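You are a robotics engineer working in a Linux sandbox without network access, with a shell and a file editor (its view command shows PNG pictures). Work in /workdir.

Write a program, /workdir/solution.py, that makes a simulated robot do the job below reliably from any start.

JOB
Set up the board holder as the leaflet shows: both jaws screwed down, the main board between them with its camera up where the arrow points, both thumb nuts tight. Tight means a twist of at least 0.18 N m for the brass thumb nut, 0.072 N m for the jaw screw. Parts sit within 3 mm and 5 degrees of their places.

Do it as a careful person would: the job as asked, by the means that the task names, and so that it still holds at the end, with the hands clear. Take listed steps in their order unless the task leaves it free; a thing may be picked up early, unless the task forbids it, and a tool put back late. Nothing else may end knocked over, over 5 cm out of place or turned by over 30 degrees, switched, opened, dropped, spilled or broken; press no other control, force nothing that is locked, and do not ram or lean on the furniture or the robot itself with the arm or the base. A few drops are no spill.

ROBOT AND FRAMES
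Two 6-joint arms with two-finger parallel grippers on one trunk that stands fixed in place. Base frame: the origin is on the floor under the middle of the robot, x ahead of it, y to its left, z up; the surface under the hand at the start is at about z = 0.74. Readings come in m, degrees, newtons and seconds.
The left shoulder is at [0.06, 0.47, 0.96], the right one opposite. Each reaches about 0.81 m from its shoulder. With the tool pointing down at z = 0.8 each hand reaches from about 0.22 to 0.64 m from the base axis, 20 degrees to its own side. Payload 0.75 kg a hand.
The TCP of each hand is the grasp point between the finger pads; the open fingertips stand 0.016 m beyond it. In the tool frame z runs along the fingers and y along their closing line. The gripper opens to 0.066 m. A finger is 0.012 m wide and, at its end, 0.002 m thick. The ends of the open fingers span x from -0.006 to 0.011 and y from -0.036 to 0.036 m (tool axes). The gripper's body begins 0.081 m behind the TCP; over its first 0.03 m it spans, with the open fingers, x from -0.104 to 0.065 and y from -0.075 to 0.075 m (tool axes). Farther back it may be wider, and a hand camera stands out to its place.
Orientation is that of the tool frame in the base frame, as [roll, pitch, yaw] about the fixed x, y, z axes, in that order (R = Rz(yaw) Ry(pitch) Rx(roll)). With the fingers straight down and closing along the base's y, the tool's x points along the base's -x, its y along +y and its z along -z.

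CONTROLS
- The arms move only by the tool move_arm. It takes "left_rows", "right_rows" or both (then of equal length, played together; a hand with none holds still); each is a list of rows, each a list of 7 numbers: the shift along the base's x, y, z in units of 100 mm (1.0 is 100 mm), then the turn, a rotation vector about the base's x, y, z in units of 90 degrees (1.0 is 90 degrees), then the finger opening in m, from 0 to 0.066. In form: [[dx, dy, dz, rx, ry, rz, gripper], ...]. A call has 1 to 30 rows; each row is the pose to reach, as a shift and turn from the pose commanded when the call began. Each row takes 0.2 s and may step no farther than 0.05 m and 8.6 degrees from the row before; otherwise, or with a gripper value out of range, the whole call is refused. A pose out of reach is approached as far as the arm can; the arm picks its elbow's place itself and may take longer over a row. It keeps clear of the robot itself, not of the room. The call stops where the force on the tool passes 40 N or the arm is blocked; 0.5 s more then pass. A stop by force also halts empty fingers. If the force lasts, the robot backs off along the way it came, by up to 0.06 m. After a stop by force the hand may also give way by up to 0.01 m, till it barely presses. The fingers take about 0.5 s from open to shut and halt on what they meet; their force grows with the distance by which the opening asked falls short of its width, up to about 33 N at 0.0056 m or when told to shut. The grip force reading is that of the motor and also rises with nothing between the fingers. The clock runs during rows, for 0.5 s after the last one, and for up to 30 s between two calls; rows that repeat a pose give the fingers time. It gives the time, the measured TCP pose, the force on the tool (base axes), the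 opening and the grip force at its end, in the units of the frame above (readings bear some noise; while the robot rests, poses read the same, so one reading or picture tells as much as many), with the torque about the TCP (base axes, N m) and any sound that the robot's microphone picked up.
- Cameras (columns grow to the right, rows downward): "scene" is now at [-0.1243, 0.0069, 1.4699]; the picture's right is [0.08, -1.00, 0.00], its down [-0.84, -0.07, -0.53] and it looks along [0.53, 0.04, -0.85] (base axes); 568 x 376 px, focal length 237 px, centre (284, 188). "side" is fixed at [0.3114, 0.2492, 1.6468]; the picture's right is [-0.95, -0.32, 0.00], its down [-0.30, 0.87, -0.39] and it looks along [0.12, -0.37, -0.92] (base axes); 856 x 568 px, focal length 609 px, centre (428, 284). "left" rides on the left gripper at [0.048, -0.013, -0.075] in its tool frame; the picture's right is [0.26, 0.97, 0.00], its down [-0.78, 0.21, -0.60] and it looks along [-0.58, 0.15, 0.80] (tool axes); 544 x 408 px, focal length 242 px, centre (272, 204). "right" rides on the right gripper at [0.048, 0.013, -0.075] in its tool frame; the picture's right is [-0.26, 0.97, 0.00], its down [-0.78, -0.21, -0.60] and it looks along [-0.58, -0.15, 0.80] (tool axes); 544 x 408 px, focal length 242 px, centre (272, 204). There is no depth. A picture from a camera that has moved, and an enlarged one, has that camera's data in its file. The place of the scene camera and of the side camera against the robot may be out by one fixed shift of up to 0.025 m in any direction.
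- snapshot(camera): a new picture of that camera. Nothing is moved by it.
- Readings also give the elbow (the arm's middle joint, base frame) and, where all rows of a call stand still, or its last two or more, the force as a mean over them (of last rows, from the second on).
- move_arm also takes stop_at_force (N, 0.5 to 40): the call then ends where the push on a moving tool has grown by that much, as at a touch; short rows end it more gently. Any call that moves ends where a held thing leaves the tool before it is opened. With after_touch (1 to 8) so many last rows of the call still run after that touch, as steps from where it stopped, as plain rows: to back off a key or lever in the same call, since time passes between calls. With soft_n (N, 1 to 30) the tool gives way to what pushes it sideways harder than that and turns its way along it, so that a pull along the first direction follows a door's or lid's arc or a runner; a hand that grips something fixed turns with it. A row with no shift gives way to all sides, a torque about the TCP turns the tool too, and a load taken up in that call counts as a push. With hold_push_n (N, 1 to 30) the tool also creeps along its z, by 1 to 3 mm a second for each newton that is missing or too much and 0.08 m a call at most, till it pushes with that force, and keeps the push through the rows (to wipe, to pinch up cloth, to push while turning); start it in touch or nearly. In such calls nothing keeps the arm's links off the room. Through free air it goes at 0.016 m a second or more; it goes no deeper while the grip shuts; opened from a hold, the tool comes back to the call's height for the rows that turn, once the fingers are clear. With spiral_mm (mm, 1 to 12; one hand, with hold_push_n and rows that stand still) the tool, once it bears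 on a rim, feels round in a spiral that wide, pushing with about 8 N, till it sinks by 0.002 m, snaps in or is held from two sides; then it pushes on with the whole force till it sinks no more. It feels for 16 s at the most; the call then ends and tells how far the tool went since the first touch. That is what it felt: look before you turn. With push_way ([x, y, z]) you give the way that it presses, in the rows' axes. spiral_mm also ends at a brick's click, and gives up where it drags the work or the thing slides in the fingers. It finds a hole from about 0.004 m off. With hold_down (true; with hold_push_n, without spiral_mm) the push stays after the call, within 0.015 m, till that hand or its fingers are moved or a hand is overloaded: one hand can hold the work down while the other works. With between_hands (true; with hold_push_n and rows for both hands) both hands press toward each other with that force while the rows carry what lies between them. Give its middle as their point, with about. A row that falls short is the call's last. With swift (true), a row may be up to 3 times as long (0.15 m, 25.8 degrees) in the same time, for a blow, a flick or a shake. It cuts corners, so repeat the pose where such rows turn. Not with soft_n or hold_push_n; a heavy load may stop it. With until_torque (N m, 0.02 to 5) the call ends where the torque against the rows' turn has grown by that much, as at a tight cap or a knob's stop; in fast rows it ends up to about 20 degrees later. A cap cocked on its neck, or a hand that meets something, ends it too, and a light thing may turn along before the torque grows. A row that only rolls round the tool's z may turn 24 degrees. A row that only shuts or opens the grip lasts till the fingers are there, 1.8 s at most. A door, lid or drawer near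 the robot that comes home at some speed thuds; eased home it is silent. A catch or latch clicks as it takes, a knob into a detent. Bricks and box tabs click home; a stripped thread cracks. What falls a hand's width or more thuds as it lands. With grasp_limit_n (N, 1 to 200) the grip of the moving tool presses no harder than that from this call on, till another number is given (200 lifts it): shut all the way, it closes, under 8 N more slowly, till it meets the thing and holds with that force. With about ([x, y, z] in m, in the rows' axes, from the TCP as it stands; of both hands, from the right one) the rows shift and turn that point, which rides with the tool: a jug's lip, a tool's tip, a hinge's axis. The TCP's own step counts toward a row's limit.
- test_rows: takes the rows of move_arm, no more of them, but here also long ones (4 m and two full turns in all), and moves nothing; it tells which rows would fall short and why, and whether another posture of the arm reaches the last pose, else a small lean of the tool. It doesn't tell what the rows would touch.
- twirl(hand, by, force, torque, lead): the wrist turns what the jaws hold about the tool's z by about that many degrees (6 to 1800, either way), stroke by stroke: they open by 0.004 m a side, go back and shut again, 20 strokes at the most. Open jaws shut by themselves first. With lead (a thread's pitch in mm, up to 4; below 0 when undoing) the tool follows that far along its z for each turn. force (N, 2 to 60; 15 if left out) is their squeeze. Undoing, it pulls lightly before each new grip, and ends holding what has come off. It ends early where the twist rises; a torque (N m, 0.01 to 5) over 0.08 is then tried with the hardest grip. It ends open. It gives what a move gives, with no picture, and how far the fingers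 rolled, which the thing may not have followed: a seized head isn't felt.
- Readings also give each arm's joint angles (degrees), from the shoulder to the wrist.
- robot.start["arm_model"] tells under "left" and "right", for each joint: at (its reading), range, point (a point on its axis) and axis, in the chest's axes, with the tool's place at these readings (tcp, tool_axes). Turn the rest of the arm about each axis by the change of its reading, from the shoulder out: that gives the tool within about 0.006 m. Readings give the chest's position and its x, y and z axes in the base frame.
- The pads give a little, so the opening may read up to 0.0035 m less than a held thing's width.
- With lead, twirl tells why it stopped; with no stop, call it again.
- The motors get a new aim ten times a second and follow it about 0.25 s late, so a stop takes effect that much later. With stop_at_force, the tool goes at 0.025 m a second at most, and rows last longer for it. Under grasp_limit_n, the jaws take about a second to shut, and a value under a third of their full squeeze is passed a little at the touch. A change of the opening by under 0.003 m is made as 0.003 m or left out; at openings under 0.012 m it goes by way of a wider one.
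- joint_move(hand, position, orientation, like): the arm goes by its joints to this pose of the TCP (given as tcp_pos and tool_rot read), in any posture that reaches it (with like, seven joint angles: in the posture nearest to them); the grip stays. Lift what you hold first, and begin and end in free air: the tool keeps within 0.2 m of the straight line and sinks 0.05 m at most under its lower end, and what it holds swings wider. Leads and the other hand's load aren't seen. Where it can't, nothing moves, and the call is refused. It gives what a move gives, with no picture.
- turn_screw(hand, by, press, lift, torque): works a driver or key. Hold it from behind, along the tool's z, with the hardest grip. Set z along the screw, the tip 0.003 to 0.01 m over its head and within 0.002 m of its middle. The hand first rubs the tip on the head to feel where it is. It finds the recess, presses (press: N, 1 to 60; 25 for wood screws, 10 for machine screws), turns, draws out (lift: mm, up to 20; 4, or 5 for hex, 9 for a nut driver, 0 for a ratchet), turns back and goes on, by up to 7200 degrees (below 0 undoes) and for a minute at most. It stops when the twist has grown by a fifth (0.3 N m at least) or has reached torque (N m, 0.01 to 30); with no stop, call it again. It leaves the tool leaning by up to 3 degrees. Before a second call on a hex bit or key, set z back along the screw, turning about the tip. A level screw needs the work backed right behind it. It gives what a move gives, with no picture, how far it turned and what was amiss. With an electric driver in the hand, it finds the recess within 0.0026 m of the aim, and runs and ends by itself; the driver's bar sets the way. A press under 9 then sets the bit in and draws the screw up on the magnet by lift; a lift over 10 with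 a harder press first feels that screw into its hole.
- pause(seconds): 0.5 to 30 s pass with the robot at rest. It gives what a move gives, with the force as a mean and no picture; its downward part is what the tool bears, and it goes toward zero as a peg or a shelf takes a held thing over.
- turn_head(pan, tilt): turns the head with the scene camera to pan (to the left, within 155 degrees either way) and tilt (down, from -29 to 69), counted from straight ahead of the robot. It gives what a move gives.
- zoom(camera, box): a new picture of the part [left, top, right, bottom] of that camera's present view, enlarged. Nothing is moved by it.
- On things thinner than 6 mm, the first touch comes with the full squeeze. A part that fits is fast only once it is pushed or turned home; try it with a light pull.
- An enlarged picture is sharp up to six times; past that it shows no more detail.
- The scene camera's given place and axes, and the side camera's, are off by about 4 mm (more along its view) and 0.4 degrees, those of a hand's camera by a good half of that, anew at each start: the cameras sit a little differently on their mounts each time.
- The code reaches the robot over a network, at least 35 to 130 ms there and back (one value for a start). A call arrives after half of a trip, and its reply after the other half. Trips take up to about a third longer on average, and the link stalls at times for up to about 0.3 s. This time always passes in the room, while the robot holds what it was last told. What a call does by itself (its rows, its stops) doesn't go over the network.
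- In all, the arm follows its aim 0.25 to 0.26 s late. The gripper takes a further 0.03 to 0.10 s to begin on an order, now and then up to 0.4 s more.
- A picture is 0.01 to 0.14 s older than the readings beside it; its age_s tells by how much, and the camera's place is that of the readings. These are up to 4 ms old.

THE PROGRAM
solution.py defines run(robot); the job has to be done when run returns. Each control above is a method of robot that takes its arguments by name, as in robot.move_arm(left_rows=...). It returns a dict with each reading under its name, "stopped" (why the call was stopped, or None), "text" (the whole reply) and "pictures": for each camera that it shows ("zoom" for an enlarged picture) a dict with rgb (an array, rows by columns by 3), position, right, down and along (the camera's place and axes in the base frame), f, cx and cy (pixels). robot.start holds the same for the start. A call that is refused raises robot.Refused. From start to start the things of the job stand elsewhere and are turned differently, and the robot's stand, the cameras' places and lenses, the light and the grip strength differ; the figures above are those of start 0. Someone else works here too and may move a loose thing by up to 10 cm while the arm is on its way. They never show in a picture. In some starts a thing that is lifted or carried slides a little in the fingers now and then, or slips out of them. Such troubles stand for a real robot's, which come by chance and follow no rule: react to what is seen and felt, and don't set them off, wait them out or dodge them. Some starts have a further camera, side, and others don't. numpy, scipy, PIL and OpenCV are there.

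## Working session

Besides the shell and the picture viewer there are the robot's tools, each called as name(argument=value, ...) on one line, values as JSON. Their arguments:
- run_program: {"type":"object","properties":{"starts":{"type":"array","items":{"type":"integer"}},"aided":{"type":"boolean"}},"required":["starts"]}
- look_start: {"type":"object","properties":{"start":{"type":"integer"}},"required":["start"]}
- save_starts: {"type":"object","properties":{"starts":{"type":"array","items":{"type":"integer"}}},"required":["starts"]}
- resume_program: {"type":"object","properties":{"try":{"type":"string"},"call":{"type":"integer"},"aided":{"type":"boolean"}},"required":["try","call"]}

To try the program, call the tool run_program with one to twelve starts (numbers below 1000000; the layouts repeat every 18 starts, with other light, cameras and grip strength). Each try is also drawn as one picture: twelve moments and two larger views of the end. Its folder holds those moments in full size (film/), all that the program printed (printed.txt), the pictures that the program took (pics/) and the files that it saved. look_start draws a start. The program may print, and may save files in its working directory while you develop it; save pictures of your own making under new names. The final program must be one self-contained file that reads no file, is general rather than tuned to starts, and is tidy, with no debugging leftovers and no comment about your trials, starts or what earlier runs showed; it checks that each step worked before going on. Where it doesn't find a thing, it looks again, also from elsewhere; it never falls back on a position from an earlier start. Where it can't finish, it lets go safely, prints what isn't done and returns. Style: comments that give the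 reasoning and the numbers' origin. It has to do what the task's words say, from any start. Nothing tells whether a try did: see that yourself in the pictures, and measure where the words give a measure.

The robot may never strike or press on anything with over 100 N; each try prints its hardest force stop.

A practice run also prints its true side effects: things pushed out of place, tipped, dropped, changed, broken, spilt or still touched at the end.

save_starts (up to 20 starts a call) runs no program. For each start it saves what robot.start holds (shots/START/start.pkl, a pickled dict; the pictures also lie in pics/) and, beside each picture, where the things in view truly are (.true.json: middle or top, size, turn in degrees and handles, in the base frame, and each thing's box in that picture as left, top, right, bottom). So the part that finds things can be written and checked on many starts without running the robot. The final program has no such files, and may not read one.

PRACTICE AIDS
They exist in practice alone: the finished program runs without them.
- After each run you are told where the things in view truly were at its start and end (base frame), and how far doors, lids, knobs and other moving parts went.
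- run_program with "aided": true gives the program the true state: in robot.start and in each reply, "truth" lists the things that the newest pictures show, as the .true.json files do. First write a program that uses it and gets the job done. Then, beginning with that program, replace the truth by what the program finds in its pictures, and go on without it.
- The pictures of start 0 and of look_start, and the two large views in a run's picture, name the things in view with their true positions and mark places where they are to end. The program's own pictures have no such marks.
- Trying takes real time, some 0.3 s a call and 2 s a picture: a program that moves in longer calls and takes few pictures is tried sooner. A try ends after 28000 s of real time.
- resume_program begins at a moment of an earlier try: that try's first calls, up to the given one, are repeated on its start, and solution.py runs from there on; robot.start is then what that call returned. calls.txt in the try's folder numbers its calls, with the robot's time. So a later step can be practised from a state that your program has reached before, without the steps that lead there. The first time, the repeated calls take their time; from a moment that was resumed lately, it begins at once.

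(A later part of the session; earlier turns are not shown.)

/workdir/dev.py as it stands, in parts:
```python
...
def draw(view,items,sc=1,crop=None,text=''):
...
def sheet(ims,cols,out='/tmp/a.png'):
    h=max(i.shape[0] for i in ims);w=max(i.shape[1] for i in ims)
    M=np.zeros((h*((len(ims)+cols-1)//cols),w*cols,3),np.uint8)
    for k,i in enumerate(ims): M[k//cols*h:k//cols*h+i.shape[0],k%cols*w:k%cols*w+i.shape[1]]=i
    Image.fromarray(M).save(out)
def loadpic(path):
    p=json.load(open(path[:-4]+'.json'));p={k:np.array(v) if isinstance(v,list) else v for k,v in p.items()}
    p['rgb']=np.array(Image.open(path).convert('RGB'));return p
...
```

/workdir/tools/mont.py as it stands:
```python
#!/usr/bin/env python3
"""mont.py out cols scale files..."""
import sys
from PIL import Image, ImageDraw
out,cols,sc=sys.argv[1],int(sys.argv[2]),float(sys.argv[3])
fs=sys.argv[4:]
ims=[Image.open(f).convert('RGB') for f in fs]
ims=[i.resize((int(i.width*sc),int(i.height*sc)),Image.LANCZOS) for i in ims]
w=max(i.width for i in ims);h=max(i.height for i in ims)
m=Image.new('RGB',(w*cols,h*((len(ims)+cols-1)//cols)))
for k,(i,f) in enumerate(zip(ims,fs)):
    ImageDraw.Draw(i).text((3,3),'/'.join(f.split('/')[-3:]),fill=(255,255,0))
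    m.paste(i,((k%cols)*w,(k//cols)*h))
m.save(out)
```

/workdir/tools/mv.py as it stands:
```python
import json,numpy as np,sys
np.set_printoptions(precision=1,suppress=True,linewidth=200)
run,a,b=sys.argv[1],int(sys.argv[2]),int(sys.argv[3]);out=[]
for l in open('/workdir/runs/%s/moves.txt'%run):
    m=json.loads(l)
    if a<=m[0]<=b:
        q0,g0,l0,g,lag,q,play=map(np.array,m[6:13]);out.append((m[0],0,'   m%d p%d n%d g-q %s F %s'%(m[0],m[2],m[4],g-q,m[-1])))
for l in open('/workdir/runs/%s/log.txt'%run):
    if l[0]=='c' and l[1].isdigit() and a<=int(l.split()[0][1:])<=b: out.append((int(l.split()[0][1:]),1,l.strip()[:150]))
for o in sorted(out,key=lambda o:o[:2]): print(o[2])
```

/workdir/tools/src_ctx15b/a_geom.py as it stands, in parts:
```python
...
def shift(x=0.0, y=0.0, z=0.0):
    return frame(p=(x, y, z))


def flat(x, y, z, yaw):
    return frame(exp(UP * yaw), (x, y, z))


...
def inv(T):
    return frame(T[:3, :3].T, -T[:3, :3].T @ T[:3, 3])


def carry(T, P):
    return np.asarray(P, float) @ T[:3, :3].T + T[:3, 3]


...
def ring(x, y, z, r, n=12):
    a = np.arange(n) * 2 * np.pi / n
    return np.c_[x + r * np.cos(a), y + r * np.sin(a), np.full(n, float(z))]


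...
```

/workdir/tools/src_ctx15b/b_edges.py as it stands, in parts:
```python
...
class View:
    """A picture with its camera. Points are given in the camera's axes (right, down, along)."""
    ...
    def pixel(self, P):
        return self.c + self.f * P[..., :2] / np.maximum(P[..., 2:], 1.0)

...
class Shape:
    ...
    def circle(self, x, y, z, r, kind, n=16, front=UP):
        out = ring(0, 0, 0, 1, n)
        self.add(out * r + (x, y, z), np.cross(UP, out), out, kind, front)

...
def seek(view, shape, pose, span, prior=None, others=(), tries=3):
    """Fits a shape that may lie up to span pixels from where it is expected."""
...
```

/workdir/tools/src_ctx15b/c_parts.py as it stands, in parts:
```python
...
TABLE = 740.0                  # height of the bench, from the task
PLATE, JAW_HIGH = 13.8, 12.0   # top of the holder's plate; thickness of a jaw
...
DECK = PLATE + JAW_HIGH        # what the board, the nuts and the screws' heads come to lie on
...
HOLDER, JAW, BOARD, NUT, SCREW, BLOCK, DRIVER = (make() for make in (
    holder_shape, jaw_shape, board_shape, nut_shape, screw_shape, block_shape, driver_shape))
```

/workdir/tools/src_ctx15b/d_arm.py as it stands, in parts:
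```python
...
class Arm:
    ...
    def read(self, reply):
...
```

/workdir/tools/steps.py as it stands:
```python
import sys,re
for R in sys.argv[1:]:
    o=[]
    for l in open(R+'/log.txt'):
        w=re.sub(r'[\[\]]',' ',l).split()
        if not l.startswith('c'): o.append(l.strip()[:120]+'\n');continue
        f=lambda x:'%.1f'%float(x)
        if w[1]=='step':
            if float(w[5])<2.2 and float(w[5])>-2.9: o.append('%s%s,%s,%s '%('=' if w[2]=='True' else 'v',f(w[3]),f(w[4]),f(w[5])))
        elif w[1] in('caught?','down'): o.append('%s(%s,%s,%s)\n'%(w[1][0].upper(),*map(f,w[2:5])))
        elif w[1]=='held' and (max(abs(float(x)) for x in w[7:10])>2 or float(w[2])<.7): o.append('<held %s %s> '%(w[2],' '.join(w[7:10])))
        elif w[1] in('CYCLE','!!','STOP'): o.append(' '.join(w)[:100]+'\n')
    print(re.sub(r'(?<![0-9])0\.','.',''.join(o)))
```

```bash
cd /workdir && cat src/d_arm.py
```

```text
# ----------------------------------------------------------------------------------------------
# An arm: where its hand truly is, and how to get it somewhere in spite of the joints' friction
# ----------------------------------------------------------------------------------------------

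JOINTS = [0, 1, 3, 4, 5, 6]   # of the seven readings, the third belongs to no joint
OPEN = 66.0
WRIST = np.array([0.0, 0.0, -200.0])   # where the wrist's axes meet, in the tool frame
STRAIGHTEST = 12.0                     # degrees of bend that the elbow always keeps
STIFFNESS = np.array([150, 200, 230, 50, 120, 50])   # N m a radian, roughly, as the joints give way


def short(value, enough, scale):
    """A cost that grows with the square of what a value lacks."""
    return (max(0.0, enough - value) / scale) ** 2


def posture(heading, lean):
    """Tool axes for fingers that lean from straight down toward the heading and close across it."""
    return exp(UP * heading) @ exp([0, -lean, 0]) @ np.diag([-1.0, 1.0, -1.0])


def between(A, B, mm=30.0, degrees=7.0):
    """Poses along the straight way from A to B, without A."""
    d = gap(B, A)
    n = int(np.ceil(max(norm(d[:3]) / mm, deg(norm(d[3:])) / degrees, 1e-6)))
    return [nudge(A, d * (k + 1) / n) for k in range(n)]


class Arm:
    """The readings come from the motors and miss the true hand by some mm and degrees. A Kalman
    filter learns that from each picture of the holder. Its state: six joint offsets, the shoulder's
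    mounting, the hand's mounting, and a remainder that holds only near the present posture."""

    PRIOR = np.r_[rad([2.0] * 6), 15, 15, 3, rad([0.7, 0.7, 1.5]), [2.0] * 3, rad([0.4] * 3),
                  0.5, 0.5, 0.8, rad([0.15] * 3)]

    def __init__(self, bench, side):
        self.bench, self.side, self.sign, start = bench, side, 1 if side == "left" else -1, bench.robot.start
        model, chest = start["arm_model"][side], np.array(start["chest position"])
        self.zero = rad(np.array(model["at"])[JOINTS])
        self.limits = rad(np.array(model["range"])[JOINTS])
        self.points = (np.array(model["point"])[JOINTS] + chest) * 1000
        self.axes = unit(np.array(model["axis"])[JOINTS])
        self.end = frame(Rotation.from_matrix(np.array(model["tool_axes"]).T).as_matrix(),
                         (np.array(model["tcp"]) + chest) * 1000)
        self.shoulder = self.points[1]
        self.upper, self.fore = norm(self.points[2] - self.shoulder), norm(carry(self.end, WRIST) - self.points[2])
        self.crank = np.arccos(unit(self.points[2] - self.shoulder)[2]) - self.zero[1]   # of the upper arm
        self.x, self.P = np.zeros(24), np.diag(self.PRIOR ** 2)
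        self.grip, self.opening, self.held, self.q, self.parked, self.calibrated = OPEN, OPEN, None, None, False, False
        self.read(start)
        self.goal, self.lag = self.q, np.zeros(6)   # the angles last asked for; the aim's lead on them
        self.commanded = posture(yaw_of(self.told) + np.pi, 0)   # the hands begin straight down
        self.lens = View(start["pictures"][side])
        self.eye = inv(self.told) @ self.lens.told   # the camera in the tool frame

    def chain(self, q):
        T, axes, points = np.eye(4), [], []
        for axis, point, angle in zip(self.axes, self.points, q - self.zero):
            axes.append(T[:3, :3] @ axis)
            points.append(T[:3, :3] @ point + T[:3, 3])
            R = exp(axis * angle)
            T = T @ frame(R, point - R @ point)
        T = T @ self.end
        return T, np.c_[np.cross(axes, T[:3, 3] - points), axes].T

    def truly(self, q):
        T, J = self.chain(q + self.x[:6])
        return nudge(self.mount @ T @ self.hand, self.x[18:]), J

    def outline(self, T):
        """The joint angles for T in closed form, elbow up and wrist bent down; None if too far."""
        T = inv(self.mount) @ nudge(T, -self.x[18:]) @ inv(self.hand)
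        x, y, z = carry(T, WRIST) - self.shoulder
        cosine = (x * x + y * y + z * z - self.upper ** 2 - self.fore ** 2) / (2 * self.upper * self.fore)
        if abs(cosine) > np.cos(rad(STRAIGHTEST)):
            return None
        waist, bend = np.arctan2(y, x), np.arccos(cosine)
        rise = np.arctan2(np.hypot(x, y), z) - np.arctan2(self.fore * np.sin(bend), self.upper + self.fore * cosine)
        M = (exp(UP * waist) @ exp([0, rise + bend, 0])).T @ T[:3, :3]
        way = self.axes[0, 2]
        return np.array([way * waist, rise - self.crank, bend + self.crank, way * np.arctan2(M[1, 2], M[0, 2]),
                         np.arccos(np.clip(M[2, 2], -1, 1)), way * np.arctan2(M[2, 1], -M[2, 0])]) - self.x[:6]

    def strain(self, q):
        """What a posture costs: nothing well inside the arm's range, endless beyond it."""
        if q is None:
            return np.inf
        spare = deg(np.minimum(q - self.limits[:, 0], self.limits[:, 1] - q))
        bend, forearm, pitch = deg([q[2] + self.x[2] - self.crank, q[3], q[4]])
        if spare[1] < 0.8 or spare[3:].min() < 6 or pitch < 18 or abs(forearm) > 115:
            return np.inf
        return (short(spare[1], 7, 5) + short(spare[1], 3.8, 0.9) + short(spare[3:].min(), 20, 12)
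                + short(bend, 36, 14) + short(pitch, 40, 16) + 0.5 * (forearm / 90) ** 2)

    @staticmethod
    def solve(forward, T, q):
        for _ in range(12):
            F, J = forward(q)
            miss = gap(T, F)
            if norm(miss[:3]) < 0.02 and norm(miss[3:]) < 1e-4:
                break
            step = np.linalg.lstsq(J, miss, rcond=1e-6)[0]
            q = q + step * min(1, 0.2 / np.abs(step).max())
        return q

    def joints(self, T):
        """The joint angles that truly put the hand at T; at the end of the reach it leans a little."""
        tip = carry(T, TIP)
        axis = unit(np.cross(T[:3, 2], tip - self.shoulder))
        for lean in rad(np.arange(0, 8, 0.1)):
            leaning = swung(T, axis * lean, tip)
            q = self.outline(leaning)
            if q is not None and (np.abs(np.clip(q, *self.limits.T) - q) < 0.02).all():
                return self.solve(self.truly, leaning, q)
        raise Trouble("a pose is out of the %s arm's reach" % self.side)

    def read(self, reply):
        side = self.side
        self.width, self.twist = reply[side + "_gripper_width"] * 1000, reply[side + "_wrist_torque"][2]
        self.squeeze = reply[side + "_grasp_force"]   #dbg
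        self.force, self.torque = np.array(reply[side + "_ft_force"]), np.array(reply[side + "_wrist_torque"])   #dbg
        told = frame(Rotation.from_euler("xyz", reply[side + "_tool_rot"], degrees=True).as_matrix(),
                     np.array(reply[side + "_tcp_pos"]) * 1000)
        # The pose is read more finely than the angles are, so the angles are taken from it.
        q = self.solve(self.chain, told, rad(np.array(reply[side + "_joint angles"])[JOINTS]))
        if self.q is not None:
            keep = np.exp(-deg(norm(q - self.q)) / 40)
            self.x[18:] *= keep
            self.P[18:] *= keep
            self.P[:, 18:] *= keep
            self.P[18:, 18:] += np.diag(self.PRIOR[18:] ** 2) * (1 - keep ** 2)
        self.told, self.q = told, q
        self.update()

    def update(self):
        self.mount = nudge(shift(*self.shoulder), self.x[6:12]) @ shift(*-self.shoulder)
        self.hand = nudge(np.eye(4), self.x[12:18])
        self.pose = self.truly(self.q)[0]
        if self.held:
            self.held.pose = self.pose @ self.hold

    def sensitivity(self, point):
        """How the state moves and turns the hand, told about a point."""
        T, J = self.truly(self.q)
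        H = np.hstack([J, about(self.shoulder, T[:3, 3]), np.kron(np.eye(2), T[:3, :3]), np.eye(6)])
        return about(T[:3, 3], point) @ H

    def learn(self, seen, place):
        """Takes in the fit of a thing whose place is known."""
        x0 = self.x.copy()
        for _ in range(2):
            camera = self.pose @ self.eye
            turn = np.kron(np.eye(2), camera[:3, :3])
            noise = turn @ np.linalg.inv(seen.info + spread(30, 0.5)) @ turn.T
            H = self.sensitivity(place[:3, 3])
            gain = self.P @ H.T @ np.linalg.inv(H @ self.P @ H.T + noise)
            self.x = x0 + gain @ (gap(place, camera @ seen.pose) + H @ (self.x - x0))
            self.update()
        self.P = self.P - gain @ H @ self.P

    def play(self, q):
        """Friction holds a joint still while its aim moves within this half width, as measured by
        small steps to and fro. The shoulder's grows with the load, that is with the reach."""
        reach = norm((carry(self.chain(q)[0], WRIST) - self.shoulder)[:2])
        return rad([0.17, 0.00195 * reach, 0.4, 0.05, 0.15, 0.13])

    def send(self, aims, grips, **options):
        """Sends the motors' aims as rows, filled in so that none steps too far. Rows count from
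        the commanded pose, which the hand sags from; that sag is kept, turning with the waist."""
        aim, steps = self.goal + self.lag, []
        start = last = frame(self.commanded, self.chain(aim)[0][:3, 3])
        sag, waist = log(self.commanded @ self.chain(aim)[0][:3, :3].T), aim[0]

        def command(q):
            return nudge(self.chain(q)[0], np.r_[0, 0, 0, exp(self.axes[0] * (q[0] - waist)) @ sag])

        for to, grip in zip(aims, np.broadcast_to(self.grip if grips is None else grips, len(aims))):
            d = gap(command(to), last)
            n = int(max(norm(d[:3]) / 45, deg(norm(d[3:])) / 8)) + 1
            steps += [(command(aim + (to - aim) * (k + 1) / n), grip) for k in range(n)]
            aim, last = to, steps[-1][0]
        for k in range(0, len(steps), 30):
            rows = [[*(gap(T, start) / np.repeat([100, np.pi / 2], 3)), grip / 1000] for T, grip in steps[k:k + 30]]
            start, self.grip = steps[k:k + 30][-1]
            reply = self.bench.call("move_arm", **{self.side + "_rows": np.array(rows).tolist()}, **options)
            self.commanded = (self.told if reply["stopped"] else start)[:3, :3]
            if reply["stopped"]:
                break
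        return reply

    def drive(self, angles, grips=None, pressing=False, **options):
        """One call through these joint angles. A joint that turns back has its aim taken across its
        play. In free air the move starts from where the arm is; when pressing, from where it was
        last sent, since what it falls short by is then the push."""
        if not pressing:
            self.goal = self.q
        q, lag, aims = self.goal, self.lag, []
        for to in angles:
            moves = ((to - q) * lag > 0) | (np.abs(to - q) > rad([0.03, 0.08, 0.1, 0.1, 0.1, 0.1]))
            lag = np.where(moves, np.sign(to - q) * self.play(to), lag)
            if not aims and abs(lag[1] - self.lag[1]) > rad(0.3):   # the shoulder would set off late
                aims.append(q + np.r_[self.lag[0], lag[1], self.lag[2:]])
            q = np.where(moves, to, q)
            aims.append(q + lag)
        reply = self.send(aims, grips, **options)
        self.goal, self.lag = (self.q, 0 * lag) if reply["stopped"] else (q, lag)
        return reply

    def pinch(self, grip, **options):
        """Only the fingers move; such a row lasts till they are there."""
        return self.send([self.goal + self.lag], grip, **options)

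    def ease(self):
        """Takes the push away, so that the hand doesn't spring when it lets go."""
        self.send([self.q], None)
        self.goal, self.lag = self.q, 0 * self.lag

    def follow(self, poses, grips=None, pressing=False, **options):
        return self.drive([self.joints(T) for T in poses], grips, pressing, **options)

    def go(self, *stations, grip=None, pressing=False, **options):
        poses = [self.truly(self.goal)[0] if pressing else self.pose]
        for T in stations:
            poses += between(poses[-1], T)
        return self.follow(poses[1:], grip, pressing, **options)

    def levers(self, point):
        """How each joint moves a point of the tool; and how far it goes aside with each mm that the
        shoulder alone lifts it."""
        T, J = self.truly(self.q)
        J = (about(T[:3, 3], carry(T, point)) @ J)[:3]
        return J, J[:2, 1] / J[2, 1]

    def lead(self, q, point, force):
        """How far the aims must lie beyond these angles for a point of the tool to press with this force."""
        T, J = self.truly(q)
        return force @ (about(T[:3, 3], carry(T, point)) @ J)[:3] / 1000 / STIFFNESS

    def step(self, point, up, aside=(0, 0)):
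        """Shifts the aim of a point of the tool, whether or not it has followed so far: up by the
        shoulder alone, aside by the wrist alone. In a straight step the wrist would swing out
        wherever the shoulder sticks or something is in the way."""
        J, slant = self.levers(point)
        W = J[:2, 3:5] - np.outer(slant, J[2, 3:5])
        wrist = np.linalg.solve(W.T @ W + 900 * np.eye(2), W.T @ aside)
        return self.drive([self.goal + np.r_[0, up / J[2, 1], 0, wrist, 0]], pressing=True)
```

```bash
cd /workdir && cat runs/128_start147/printed.txt | head -20; sed -n 225,290p runs/128_start147/calls.txt | tr '\n' ';' | cut -c1-2500; echo; ls runs/128_start147/pics | grep png | sort -n | awk -F_ '$1>200 && $1<330' | tr '\n' ' '; cat hook.py | head -90
```

```text
The screw: it isn't to be seen in its place.
A jaw has come off its place and is fitted again.
The jaw: it isn't where it was.
The jaw: no loose jaw is to be had.
The jaw: no loose jaw is to be had.
The jaw: no loose jaw is to be had.
The jaw: no loose jaw is to be had.
The jaw: no loose jaw is to be had.
The jaw: no loose jaw is to be had.
Giving up, as the jaw can't be done.
Not done: jaw, screw, screw, driver, driver, driver, board, thumb nut, thumb nut.
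225 241.5 s move_arm;226 242.3 s move_arm;227 243.1 s move_arm;228 243.9 s move_arm;229 244.7 s move_arm;230 245.5 s move_arm;231 246.3 s move_arm;232 247.1 s move_arm;233 247.2 s zoom;234 248.0 s move_arm;235 248.8 s move_arm;236 249.6 s move_arm;237 250.4 s move_arm;238 251.2 s move_arm;239 252.0 s move_arm;240 252.8 s move_arm;241 253.6 s move_arm;242 254.5 s move_arm;243 255.3 s move_arm;244 256.1 s move_arm;245 256.9 s move_arm;246 257.7 s move_arm;247 258.5 s move_arm;248 259.3 s move_arm;249 260.1 s move_arm;250 260.9 s move_arm;251 261.7 s move_arm;252 262.5 s move_arm;253 263.5 s move_arm;254 264.5 s move_arm;255 265.3 s move_arm;256 266.1 s move_arm;257 266.9 s move_arm;258 267.7 s move_arm;259 268.5 s move_arm;260 269.3 s move_arm;261 270.1 s move_arm;262 271.1 s move_arm;263 271.9 s move_arm;264 272.7 s move_arm;265 273.5 s move_arm;266 274.2 s move_arm;267 275.0 s move_arm;268 275.8 s move_arm;269 276.6 s move_arm;270 277.4 s move_arm;271 279.3 s move_arm;272 280.6 s move_arm;273 280.7 s snapshot;274 280.8 s zoom;275 281.9 s move_arm;276 282.0 s snapshot;277 282.2 s zoom;278 283.3 s move_arm;279 283.4 s snapshot;280 283.5 s zoom;281 284.6 s move_arm;282 291.2 s move_arm;283 293.0 s move_arm;284 294.1 s turn_head;285 294.2 s snapshot;286 294.3 s zoom;287 294.6 s zoom;288 294.8 s zoom;289 295.9 s turn_head;290 296.0 s snapshot;

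201_zoom.png 202_zoom.png 203_zoom.png 204_zoom.png 205_zoom.png 206_zoom.png 209_zoom.png 212_zoom.png 232_zoom.png 238_left.png 239_zoom.png 241_left.png 242_zoom.png 261_zoom.png 303_left.png 304_zoom.png 307_left.png 308_zoom.png 310_left.png 311_zoom.png 316_scene.png 317_zoom.png 318_zoom.png 319_zoom.png 321_scene.png 322_zoom.png 323_zoom.png 324_zoom.png 325_zoom.png 326_zoom.png 327_zoom.png 328_zoom.png 329_zoom.png """development logging and checkpoints around the source parts"""
exec(open('/workdir/dev.py').read())
import traceback
_n=[0];_log=open('log.txt','w');_t0=time.time();_calls=[0,0.0]
def _fmt(w):
    if isinstance(w,np.ndarray) and w.shape==(6,): w=w*[1,1,1,57.3,57.3,57.3]
    if isinstance(w,np.ndarray): return '['+' '.join('%.2f'%x if abs(w).max()<.9 else '%.1f'%x for x in w.ravel())+']'
    if isinstance(w,(float,np.floating)): return '%.2f'%w
    if isinstance(w,(list,tuple)): return '('+' '.join(map(_fmt,w))+')'
    return str(w)[:300]
def _note(self,*words,view=None,things=()):
    if words[0]=='survey': words=('survey',' '.join('%s(%d,%d,%d)'%(n[-3:],*p) for n,p in words[1]))
    line=' '.join(map(_fmt,words))
    if view is not None:
        _n[0]+=1;line+=' #%d'%_n[0]
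        im=draw(view,[(t.shape,inv(view.camera)@p,self.hiders(view,t)) for t,p in things],text='%d %s'%(_n[0],words[0]))
        Image.fromarray(im).save('d%03d.jpg'%_n[0],quality=88)
    _log.write('c%d %s\n'%(_calls[0],line));_log.flush()
Planner.note=_note
_call=Bench.call
def call(self,control,**a):
    r=_call(self,control,**a);_calls[0]+=1;_calls[1]=r.get('clock',_calls[1]);globals()['LAST']=r
    if r.get('stopped') and 'torque' not in r['stopped']: _note(self,'STOP',r['stopped'])
    if 'truth' in r: globals()['TRUTH']=r['truth']
    return r
Bench.call=call
_reg=Bench.register
def register(self,view,span=0):
    old=view.arm.pose;g=_reg(self,view,span);self.note('reg',view.arm.side[0],g,gap(view.arm.pose,old),HL(view.arm.pose),**({} if g else dict(view=view,things=[(self.holder,self.holder.pose)])));return g
Bench.register=register
def _save(self,name,args):
    dump('ck%d_%s.pkl'%(_calls[0],name),(self,name,args,_calls[0]),self.robot)
def _wrap(name):
    f=getattr(Job,name)
    def g(self,*a,**k):
        self.note('==',name,*[x.side if isinstance(x,Arm) else x.shape.name if isinstance(x,Thing) else x.name if isinstance(x,Shape) else HL(a[1].pose@x.pose) if isinstance(x,Grasp) else x.pose[:3,3] if isinstance(x,Seat) else x for x in a],'t=%d/%d'%(_calls[1],time.time()-_t0))
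        if name in('mount','put','tighten'): _save(self,name,a)
        try: return f(self,*a,**k)
        except Trouble as e: self.note('!!',name,e);raise
    setattr(Job,name,g)
for _m in('mount','pick','put','tighten','calibrate','sits','scan'): _wrap(_m)
_run=run
def run(robot):
    try:
        if robot.start.get('clock',1)==0: _run(robot)
        else:
            path=open('/workdir/resume.txt').read().strip()
            job,name,args,_calls[0]=undump(path,robot)
            if not hasattr(job,'upset'):
                job.upset=False;job.before=getattr(job,'before',{});job.origins=getattr(job,'origins',{});job.doubts=[];job.mishaps=[]
                for a in job.arms: a.force=a.torque=np.zeros(3)
                if job.todo and job.todo[0][0] is BOARD and not job.origins: job.todo=STEPS[4:]
            if os.path.exists('/workdir/steps.txt'): job.todo=[s for s in job.todo if s[0].name in open('/workdir/steps.txt').read()]
            if os.path.exists('/workdir/probe.py'):
                exec(open('/workdir/probe.py').read(),globals());probe(job,*args)
            else:
                if name=='tighten': job.tighten(*args);job.todo.pop(0)
                job.finish()
    except BaseException: s=traceback.format_exc();_log.write(s);print(s[-350:])
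    _log.write('end t=%d/%d\n'%(_calls[1],time.time()-_t0));_log.flush()
_drive=Arm.drive;_moves=open('moves.txt','w')
def drive(self,angles,grips=None,pressing=False,**o):
    q0,g0,l0=self.q,self.goal,self.lag
    r=_drive(self,angles,grips,pressing,**o)
    _moves.write(json.dumps([_calls[0],self.side,bool(pressing),bool(r['stopped']),len(angles),bool(self.held)]+[np.round(deg(v),3).tolist() for v in(q0,g0,l0,self.goal,self.lag,self.q,self.play(self.q))]+[self.twist,self.torque.tolist(),self.force.tolist()])+'\n');_moves.flush()
    return r
Arm.drive=drive
def probe_truth():
    return ' '.join('%s' %t['yaw'] for t in globals().get('TRUTH',[]) if 'screw' in t['name'] and 'driver' not in t['name'])
if os.path.exists('/workdir/steps.py'): exec(open('/workdir/steps.py').read())
```

```bash
cd /workdir && rm -f /tmp/a.png; P=runs/128_start147/pics; python tools/mont.py /tmp/a.png 3 0.85 $P/238_left.png $P/239_zoom.png $P/261_zoom.png $P/303_left.png $P/304_zoom.png $P/308_zoom.png; cat runs/128_start147/calls.txt | sed -n '290,420p' | grep -v move_arm | tr '\n' ';' | cut -c1-1500
```

```text
290 296.0 s snapshot;291 296.1 s zoom;292 296.4 s zoom;293 296.6 s zoom;294 296.8 s zoom;295 297.2 s zoom;296 297.5 s zoom;297 297.8 s zoom;298 298.1 s zoom;299 298.4 s zoom;302 335.1 s snapshot;303 335.2 s zoom;305 336.6 s snapshot;306 336.8 s zoom;318 347.7 s zoom;338 378.1 s turn_head;339 378.2 s snapshot;340 378.3 s zoom;341 378.6 s zoom;342 379.4 s zoom;343 379.6 s zoom;344 379.7 s zoom;345 380.2 s zoom;346 380.5 s zoom;349 386.4 s zoom;353 393.6 s turn_head;354 393.7 s snapshot;355 393.8 s zoom;356 394.1 s zoom;357 394.4 s zoom;358 394.5 s zoom;359 394.9 s zoom;360 395.2 s zoom;361 396.7 s turn_head;362 396.8 s snapshot;363 396.9 s zoom;364 397.2 s zoom;365 397.4 s zoom;366 397.6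 s zoom;367 398.1 s zoom;368 398.4 s zoom;369 400.0 s turn_head;370 400.1 s snapshot;371 400.2 s zoom;372 400.6 s zoom;373 400.7 s zoom;374 400.8 s zoom;375 401.2 s zoom;376 401.6 s zoom;377 403.1 s turn_head;378 403.2 s snapshot;379 403.3 s zoom;380 403.6 s zoom;381 403.8 s zoom;382 404.0 s zoom;383 404.4 s zoom;384 404.8 s zoom;387 409.4 s snapshot;390 414.2 s snapshot;393 417.5 s snapshot;396 422.6 s snapshot;399 426.8 s snapshot;403 437.9 s snapshot;406 441.6 s snapshot;409 445.2 s snapshot;412 451.2 s snapshot;415 455.4 s snapshot;418 464.0 s turn_head;419 464.1 s snapshot;420 464.2 s zoom;
```

View /tmp/a.png

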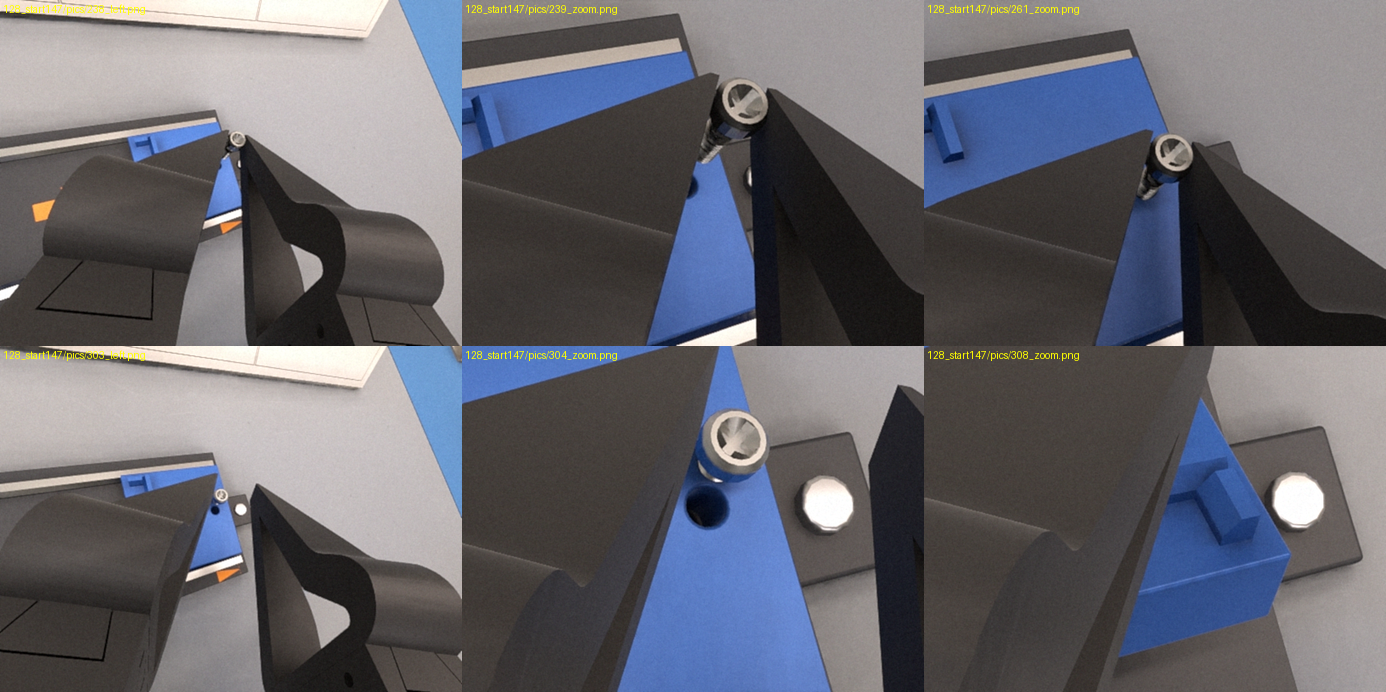

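```bash
cd /workdir && for r in runs/125_* runs/126_*; do echo "== $r ($(( ${r##*start} % 18 )))"; awk '/== mount screw/{p=1} /== mount driver/{p=0} p' $r/log.txt | grep -E "plan|== put|down|== pick|!!" | cut -d' ' -f2- | sed 's/t=[0-9]*\/[0-9]*//' | tr '\n' ';' | sed 's/== //g' | cut -c1-700; echo; done
```

```text
== runs/125_start131 (5)
plan 4.21 left 9.00 True;pick left screw (h30 l-41) ;put left [315.5 -9.5 742.5] ;plan 4.24 left 9.00 True;pick left screw (h-105 l-41) ;put left [526.3 -66.6 753.0] ;down [0.3 -0.1 -10.9] 12.80;plan 8.68 left 9.00 False;pick left screw (h-75 l0) ;put left [340.0 170.9 742.5] ;plan 2.68 left 9.00 True;pick left screw (h89 l34) ;put left [526.2 109.4 753.0] ;down [-0.7 0.2 -12.4] 12.80;

== runs/125_start132 (6)
plan 0.60 left 9.00 True;pick left screw (h-179 l19) ;put left [421.2 -66.0 753.0] ;down [-0.4 -0.1 -12.3] 12.80;plan 0.00 left 9.00 True;pick left screw (h-29 l0) ;put left [420.8 110.0 753.0] ;down [0.5 -0.1 -12.9] 12.80;

== runs/125_start133 (7)
plan 4.00 right 9.00 True;pick right screw (h-135 l-43) ;put right [527.8 -171.2 753.0] ;down [0.2 -0.2 -12.4] 12.80;plan 1.13 left 9.00 True;pick left screw (h74 l27) ;put left [528.1 4.8 753.0] ;down [-1.0 0.4 -13.0] 12.80;

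== runs/125_start134 (8)
plan 1.19 right 9.00 True;pick right screw (h59 l28) ;put right [436.6 -174.1 753.0] ;down [-0.3 -0.9 -12.7] 12.80;plan 0.12 left 9.00 True;pick left screw (h164 l9) ;put left [437.1 1.9 753.0] ;down [-0.4 1.3 -13.3] 12.80;

== runs/125_start135 (9)
plan 0.50 right 9.00 True;pick right screw (h60 l19) ;put right [378.3 -160.4 753.0] ;down [0.0 -1.0 -12.4] 12.80;plan 0.00 left 9.00 True;pick left screw (h-134 l0) ;put left [377.3 15.6 753.0] ;down [0.0 0.5 -13.1] 12.80;

== runs/125_start137 (11)
plan 9.20 left 5.00 False;pick left screw (h-145 l-15) ;put left [370.9 40.0 742.5] ;plan 2.90 right 9.00 True;pick right screw (h0 l34) ;put right [580.5 -171.1 753.0] ;down [-0.6 -0.2 -12.4] 12.80;plan 2.68 left 9.00 True;pick left screw (h45 l35) ;put left [580.6 4.9 753.0] ;down [-0.1 0.1 -12.8] 12.80;

== runs/126_start136 (10)
plan 2.42 left 9.00 True;pick left screw (h-179 l34) ;put left [429.2 -114.0 753.0] ;down [-0.9 1.1 -12.7] 12.80;plan 0.00 left 9.00 True;pick left screw (h44 l0) ;put left [430.2 62.0 753.0] ;down [-0.8 0.0 -12.3] 12.80;

== runs/126_start138 (12)
plan 2.53 right 9.00 True;pick right screw (h59 l35) ;put right [480.1 -163.2 753.0] ;down [-0.1 0.5 -11.7] 12.80;plan 0.49 left 9.00 True;pick left screw (h104 l19) ;put left [479.5 12.8 753.0] ;down [-1.9 1.3 -12.4] 12.80;

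== runs/126_start139 (13)
plan 7.66 left 9.00 False;pick left screw (h-179 l19) ;put left [525.5 62.9 753.0] ;down [-0.8 1.5 -13.0] 12.80;plan 6.54 right 9.00 True;pick right screw (h60 l40) ;put right [526.3 -113.1 753.0] ;down [0.4 -0.5 -13.1] 12.80;plan 0.49 left 9.00 True;pick left screw (h-179 l19) ;put left [525.5 62.9 753.0] ;down [-1.0 0.5 -12.9] 12.80;!! tighten the left arm was stopped: stopped in row 3 (left hand): the held thing left the tool; the commanded pose is now the measured one;

== runs/126_start140 (14)
plan 5.13 left 9.00 False;pick left screw (h90 l28) ;put left [536.7 7.1 753.0] ;down [-0.3 0.1 -12.4] 12.80;plan 1.12 right 9.00 True;pick right screw (h59 l27) ;put right [536.5 -168.9 753.0] ;down [-0.1 -0.1 -13.3] 12.80;plan 8.79 left 5.00 False;pick left screw (h-170 l0) ;put left [349.1 150.0 742.5] ;plan 2.78 left 9.00 True;pick left screw (h174 l34) ;put left [536.7 7.1 753.0] ;down [-0.5 1.1 -12.4] 12.80;

== runs/126_start141 (15)
plan 8.66 left 9.00 False;pick left screw (h-120 l35) ;put left [592.8 22.5 753.0] ;down [0.6 0.2 -12.5] 12.80;plan 3.46 right 9.00 True;pick right screw (h-165 l-42) ;put right [592.5 -153.5 753.0] ;down [-0.4 -1.0 -13.1] 12.80;plan 2.52 left 9.00 True;pick left screw (h-120 l35) ;put left [592.8 22.5 753.0] ;down [-0.2 0.5 -12.2] 12.80;

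== runs/126_start142 (16)
plan 0.51 left 9.00 True;pick left screw (h-164 l20) ;put left [484.2 -7.0 753.0] ;down [-1.1 -1.0 -11.7] 12.80;plan 0.00 left 9.00 True;pick left screw (h59 l0) ;put left [483.3 169.0 753.0] ;down [0.1 0.6 -13.3] 12.80;
```

```bash
cd /workdir && sed -n 110,165p src/c_parts.py; cat tools/seatmargin.py; ls runs/115_start111/*.pkl runs/125_start131/*.pkl
```

```text
                                    (circle[::8], point, (1.5, 44))):
        s.solids.append(Solid(np.vstack([np.interp(z, *profile) * section + UP * z for z in rings])))
    s.radius = 55.0   # so that close-ups take in the point
    return s


def trunk_shape():
    """The robot's own slab, which overhangs the bench. The cameras put its front at 182, give or take 4."""
    s = Shape()
    s.solids.append(Solid(corners((100, 186), (-560, 560), (TABLE, 850))))
    return s


def finger_corners(k, opening, z):
    """Section of a finger at z, down to 26 behind its tip. The pads toe in by 5.8 degrees."""
    t = (TIP[2] - z) / 26
    xs, ys = (-2.5 - 9.45 * t, 7.5 + 4.65 * t), opening / 2 + np.array([-0.2 + 2.65 * t, 1.5 + 12.55 * t])
    return np.array([[xs[i], k * ys[j], z] for i, j in ((0, 0), (1, 0), (1, 1), (0, 1))])


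def fingers_shape(opening):
    s = Shape()
    for k in (1, -1):
        tip, root = finger_corners(k, opening, TIP[2]), finger_corners(k, opening, -10)
        faces = unit(np.cross(np.roll(tip, -1, 0) - tip, root - tip))
        faces *= np.sign(((tip - np.r_[tip, root].mean(0)) * faces).sum(1))[:, None]
        for i in range(4):
            a, b = faces[i], faces[i - 1]
            s.line(tip[i], root[i], a + b, DARK, a, b, n=24)
            s.line(tip[i], root[i], a + b, DARK, b, a, n=24)
            s.line(tip[i], tip[(i + 1) % 4], UP + a, DARK, a, UP, n=3 if i % 2 else 10)
        s.solids.append(Solid(np.r_[tip, root]))
    return s


@functools.lru_cache(None)
def gripper(opening):
    """Fingers with their roots, rail, motor and the two camera housings, in the tool frame."""
    solids = []
    for k in (1, -1):
        ys = k * (opening / 2 + np.array([4.5, 26.5]))
        solids.append(Solid(np.r_[finger_corners(k, opening, TIP[2]), finger_corners(k, opening, -28)]))
        solids.append(Solid(np.r_[finger_corners(k, opening, -26), corners((-28, 24), ys, (-36, -50)),
                                  corners((-20, 20), ys, (-72,))]))
    return solids + [Solid(corners(*box)) for box in (
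        ((-24, 24), (-75, 75), (-98, -72)), ((-32, 32), (-30, 30), (-200, -98)),
        ((45, 65), (-24, 24), (-90, -68)), ((-104, -50), (-24, 24), (-125, -81)))]


HOLDER, JAW, BOARD, NUT, SCREW, BLOCK, DRIVER = (make() for make in (
    holder_shape, jaw_shape, board_shape, nut_shape, screw_shape, block_shape, driver_shape))
exec(open('dev.py').read())
import glob,sys
for run in ('126_start141','125_start137','111_start101','108_start33'):
    F=sorted(glob.glob('runs/%s/ck*_put.pkl'%run),key=lambda s:int(s.split('ck')[-1].split('_')[0]))
    job=undump(F[2])[0];job.mishaps=[]
    for a in job.arms: a.held=None
    job.loose=[];job.fitted=[];H=job.holder.pose.copy();row=[]
    for d in (0,4,8,12,16,24):
        job.holder.pose=shift(d)@H;s=job.seat(JAW,-1);t=Thing(JAW,s.pose)
        w=job.options(t,s.poses)
        row.append('%.0f/%d'%(min([v[0]+k[1].cost for k,v in w.items()],default=np.inf),len(w)))
        if d==0:
            k=min(w,key=lambda k:w[k][0]+k[1].cost);q=k[0].outline(s.pose@k[1].pose);info=(k[0].side,HL(s.pose@k[1].pose),deg(q[1]-k[0].limits[1]).round(1),deg(q[2]+k[0].x[2]-k[0].crank).round(1))
    print(run,row,info)
runs/115_start111/ck131_put.pkl
runs/115_start111/ck168_mount.pkl
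runs/115_start111/ck16_mount.pkl
runs/115_start111/ck203_put.pkl
runs/115_start111/ck234_put.pkl
runs/115_start111/ck265_tighten.pkl
runs/115_start111/ck526_mount.pkl
runs/115_start111/ck53_put.pkl
runs/115_start111/ck94_mount.pkl
runs/125_start131/ck1059_mount.pkl
runs/125_start131/ck1059_put.pkl
runs/125_start131/ck1101_put.pkl
runs/125_start131/ck1129_mount.pkl
runs/125_start131/ck1155_put.pkl
runs/125_start131/ck1189_mount.pkl
runs/125_start131/ck1215_put.pkl
runs/125_start131/ck1259_put.pkl
runs/125_start131/ck1291_put.pkl
runs/125_start131/ck1330_tighten.pkl
runs/125_start131/ck139_put.pkl
runs/125_start131/ck1605_mount.pkl
runs/125_start131/ck1625_put.pkl
runs/125_start131/ck1653_put.pkl
runs/125_start131/ck1679_tighten.pkl
runs/125_start131/ck16_mount.pkl
runs/125_start131/ck176_mount.pkl
runs/125_start131/ck210_put.pkl
runs/125_start131/ck259_put.pkl
runs/125_start131/ck305_tighten.pkl
runs/125_start131/ck514_mount.pkl
runs/125_start131/ck54_put.pkl
runs/125_start131/ck552_put.pkl
runs/125_start131/ck601_put.pkl
runs/125_start131/ck637_tighten.pkl
runs/125_start131/ck836_mount.pkl
runs/125_start131/ck88_mount.pkl
runs/125_start131/ck934_mount.pkl
runs/125_start131/ck934_put.pkl
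```

```bash
cd /workdir && cat > /tmp/f147.py <<'E'
exec(open('/workdir/dev.py').read())
P='/workdir/runs/128_start147/pics/'
H=flat(536,25,TABLE,-np.pi/2)
ims=[]
for a,z in (('238_left','239_zoom'),('303_left','304_zoom'),('307_left','308_zoom')):
    v=View(loadpic(P+a+'.png'));w=View(loadpic(P+z+'.png'))
    g=inv(v.told)@H
    best=None
    for dx in (-10,0,10):
      for dz in (-10,0,10):
        s=seek(v,HOLDER,inv(v.told)@shift(dx,0,dz)@H,60,None,[])
        if best is None or s.count>best.count: best=s
    print(a,best.share,best.count)
    Hc=best.pose
    im=cv2.resize(np.clip(v.rgb,0,255).astype(np.uint8),None,fx=1,fy=1)
    ims.append(draw(v,[(HOLDER,Hc)],2,(150,80,400,290)))
    im=np.clip(w.rgb,0,255).astype(np.uint8).copy()
    for zz,r,c in ((DECK,2.9,(0,255,0)),(PLATE-.8+22,3.65,(255,0,0))):
        for u in w.pixel(carry(Hc,ring(88,0,zz,r,24))): cv2.circle(im,tuple(u.astype(int)),1,c,-1)
    for u in w.pixel(carry(Hc,np.r_[ring(116,0,6.4,4.55,24),[[98,y,DECK] for y in range(-30,31,2)]])): cv2.circle(im,tuple(u.astype(int)),1,(255,255,0),-1)
    ims.append(im)
sheet(ims[::2]+ims[1::2],3)
E
rm -f /tmp/a.png; python /tmp/f147.py
```

```text
238_left 0.43 129
303_left 0.4948453608247423 144
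307_left 0.44816053511705684 134
```

View /tmp/a.png

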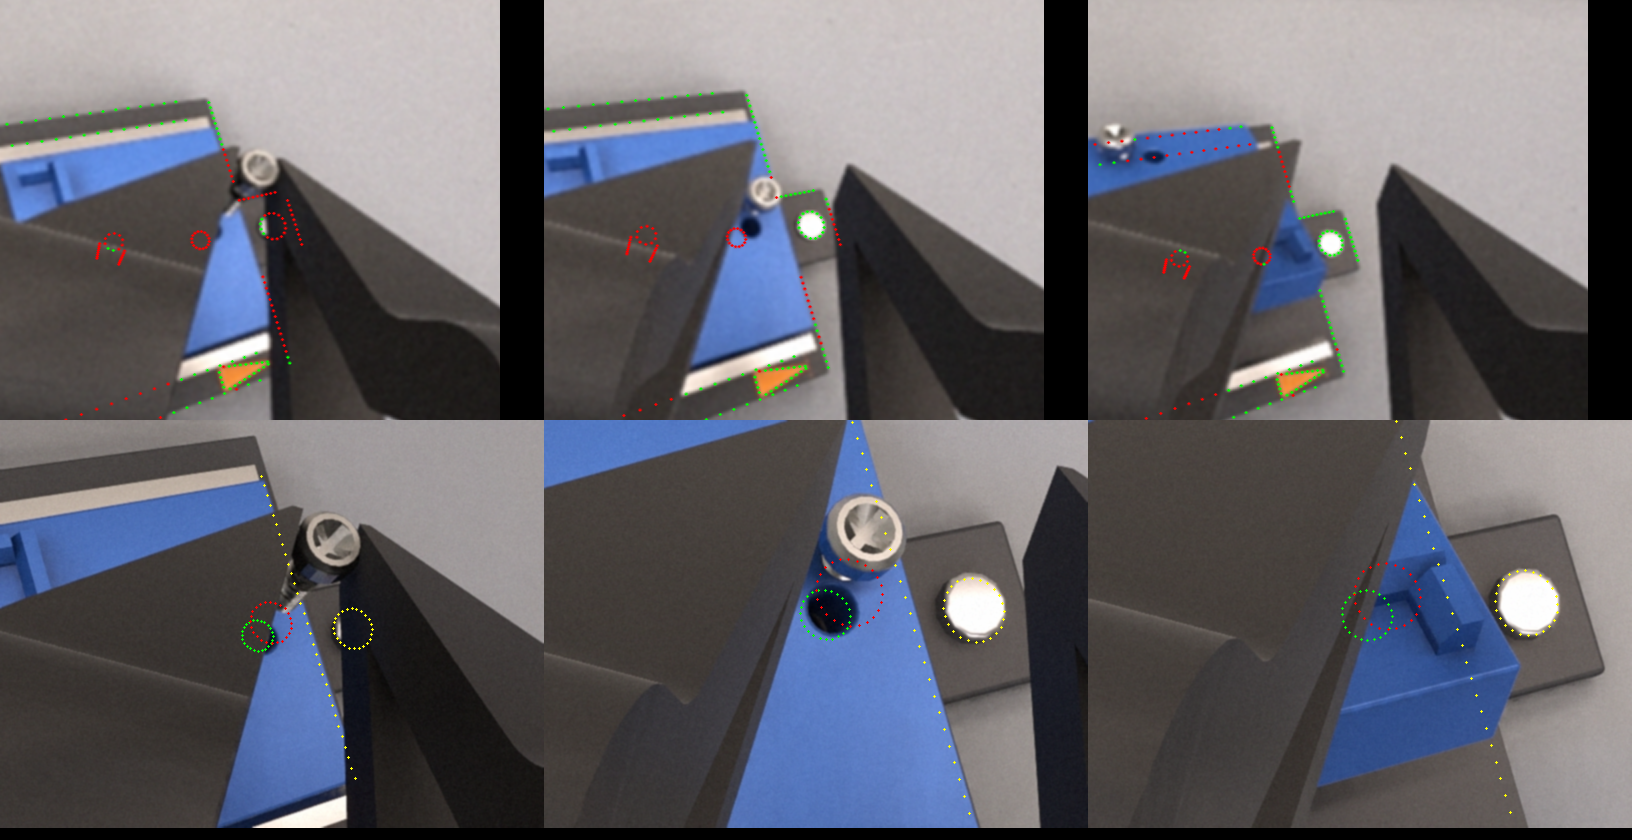

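```bash
cd /workdir && cat runs/134_start147/solution.py; cat queue.txt; ls -d runs/11[5-9]* runs/12[0-4]* | tr '\n' ' '; for r in runs/11[6-9]_start126 runs/12[0-4]_start126; do echo $r; head -c 400 $r/printed.txt; done 2>/dev/null
```

```text
import time,random
def run(robot):
    s='left';L=open('/workdir/queue.txt').read().split();open('/workdir/queue.txt','w').write(' '.join(L[1:]));kind=L[0]
    time.sleep(random.random())
    def grip(w,**k): return robot.move_arm(left_rows=[[0,0,0,0,0,0,w]],**k)
    if kind=='soft': grip(0,grasp_limit_n=2);grip(0.012)
    if kind=='narrow': grip(0.012)
    if kind=='plain': grip(0.019)
    t=robot.snapshot(camera=s)['truth']
    print(kind,[([round(c*1000) for c in x['centre']],x.get('yaw'),x.get('tilt')) for x in t if 'jaw' in x['name'] and x['centre'][1]<70])
narrowruns/115_start111 runs/115_start112 runs/115_start113 runs/115_start116 runs/115_start125 runs/115_start126 runs/116_start126 runs/117_start126 runs/118_start126 runs/119_start126 runs/120_start126 runs/121_start126 runs/122_start126 runs/123_start126 runs/124_start104 runs/116_start126
runs/117_start126
runs/118_start126
runs/119_start126
runs/120_start126
^^^^^^^^^^^^
  File "/workdir/src/h_hands.py", line 16, in check
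    raise Trouble("the %s arm was stopped: %s" % (arm.side, reply["stopped"]))
<run_path>.Trouble: the left arm was stopped: stopped in row 1 (left hand): the force on the tool passed its limit at 40 N (the readings are from after the stop); the commanded pose is now the measured one

runs/121_start126
runs/122_start126
^^^^^^^^^^^^
  File "/workdir/src/h_hands.py", line 16, in check
    raise Trouble("the %s arm was stopped: %s" % (arm.side, reply["stopped"]))
<run_path>.Trouble: the left arm was stopped: stopped in row 1 (left hand): the force on the tool passed its limit at 40 N (the readings are from after the stop); the commanded pose is now the measured one

runs/123_start126
```

```bash
cd /workdir && grep -nE "^c(19[0-9]|2[0-3][0-9]) " runs/115_start126/log.txt | grep -v "  step" | cut -c1-130 | tail -22; python tools/mv.py 115_start126 219 224 2>&1 | cut -c1-220 | tail -8
cat > solution.py <<'E'
import time,random
def run(robot):
    L=open('/workdir/queue.txt').read().split();open('/workdir/queue.txt','w').write(' '.join(L[1:]));kind=L[0]
    s='left' if robot.start['left_gripper_width']<0.012 else 'right'
    time.sleep(random.random())
    def grip(w,**k):
        r=robot.move_arm(**{s+'_rows':[[0,0,0,0,0,0,w]]},**k);print('%.1f/%.1fN/%.1fs'%(r[s+'_gripper_width']*1000,r[s+'_grasp_force'],r['clock']),end=' ');return r
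    if kind=='soft':
        for f in (12,5,2): grip(0,grasp_limit_n=f)
        grip(0.019,grasp_limit_n=200)
    if kind=='soft1':
        grip(0,grasp_limit_n=2);grip(0.019,grasp_limit_n=200)
    if kind=='plain': grip(0.019)
    robot.move_arm(**{s+'_rows':[[0,0,.06,0,0,0,.019],[0,0,.25,0,0,0,.019]]});robot.pause(seconds=2)
    t=robot.snapshot(camera=s)['truth']
    print(kind,[(x['name'][-5:],[round(c*1000) for c in x['centre']],x.get('yaw'),x.get('tilt')) for x in t if ('jaw' in x['name']) and x['centre'][0]>.4])
E
echo "soft soft soft soft plain plain soft1 soft1 soft1" > queue.txt
```

```text
132:c199 reg l True [0.34 -0.52 -0.02 -0.03 -0.04 0.06] (h-74 l10)
133:c200 held 0.87 80 [0.05 0.25 0.29 -0.01 -0.40 -0.08] #18
134:c200 guide 0.74 [0.2 -0.6 -1.0 -0.2 -0.0 -0.1]
135:c202 reg l True [-0.06 0.14 -0.17 0.00 -0.02 -0.00] (h-75 l9)
136:c203 held 0.90 83 [0.07 -0.03 -0.14 0.21 -0.09 -0.04] #19
137:c203 guide 1.00 [0.16 -0.27 -0.48 -0.06 0.15 -0.16]
148:c213 stop [0.59 -0.73 -0.68]
149:c214 held 0.87 74 [-0.44 0.71 0.53 0.84 0.60 0.13] #20
150:c214 guide 0.88 [-1.8 0.7 2.3 -1.0 -1.0 0.3]
151:c214 caught? [2.5 -1.2 -2.6]
159:c221 down [-0.6 -0.1 -7.9] 12.80
160:c224 STOP stopped in row 3 (left hand): the force on the tool passed its limit at 92 N (the readings are from after the stop);
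161:c224 == sits left screw [489.5 67.1 753.0] t=212/172
162:c225 reg l True [0.04 0.02 0.50 -0.04 -0.06 -0.04] (h-75 l8)
163:c226 gauge 0.29 [0.3 -0.1 -1.6 -0.3 -0.1 0.0] #21
164:c228 reg l True [-0.14 0.06 0.23 -0.00 0.02 0.07] (h-76 l9)
165:c229 gauge 0.29 [-0.4 0.8 13.9 -0.4 -9.3 -0.0] #22
166:c231 reg l True [-0.19 -0.03 -0.25 -0.01 0.05 0.03] (h-76 l9)
167:c232 gauge 0.29 [0.07 -0.12 0.02 -0.39 0.17 0.00] #23
168:c232 !! sits it isn't to be seen in its place
169:c238 peek 0.92 123 [0.1 -1.4 0.1 -0.0 -0.1 0.7]
170:c239 peek 0.95 150 [-0.14 0.26 0.11 0.00 -0.21 -0.12]
   m220 p1 n1 g-q [-0.1  0.2 -1.  -0.   0.   0.3] F [1.7, -0.9, 2.6]
c220   step False [-0.59 0.19] -6.38
   m221 p1 n1 g-q [-0.1  0.2 -0.9 -0.   0.1  0.2] F [1.2, -0.7, 4.0]
c221   step False [-0.69 0.09] -6.68
c221 down [-0.6 -0.1 -7.9] 12.80
   m224 p0 n2 g-q [0. 0. 0. 0. 0. 0.] F [4.2, -4.0, -6.3]
c224 STOP stopped in row 3 (left hand): the force on the tool passed its limit at 92 N (the readings are from after the stop); the commanded pose is n
c224 == sits left screw [489.5 67.1 753.0] t=212/172
```

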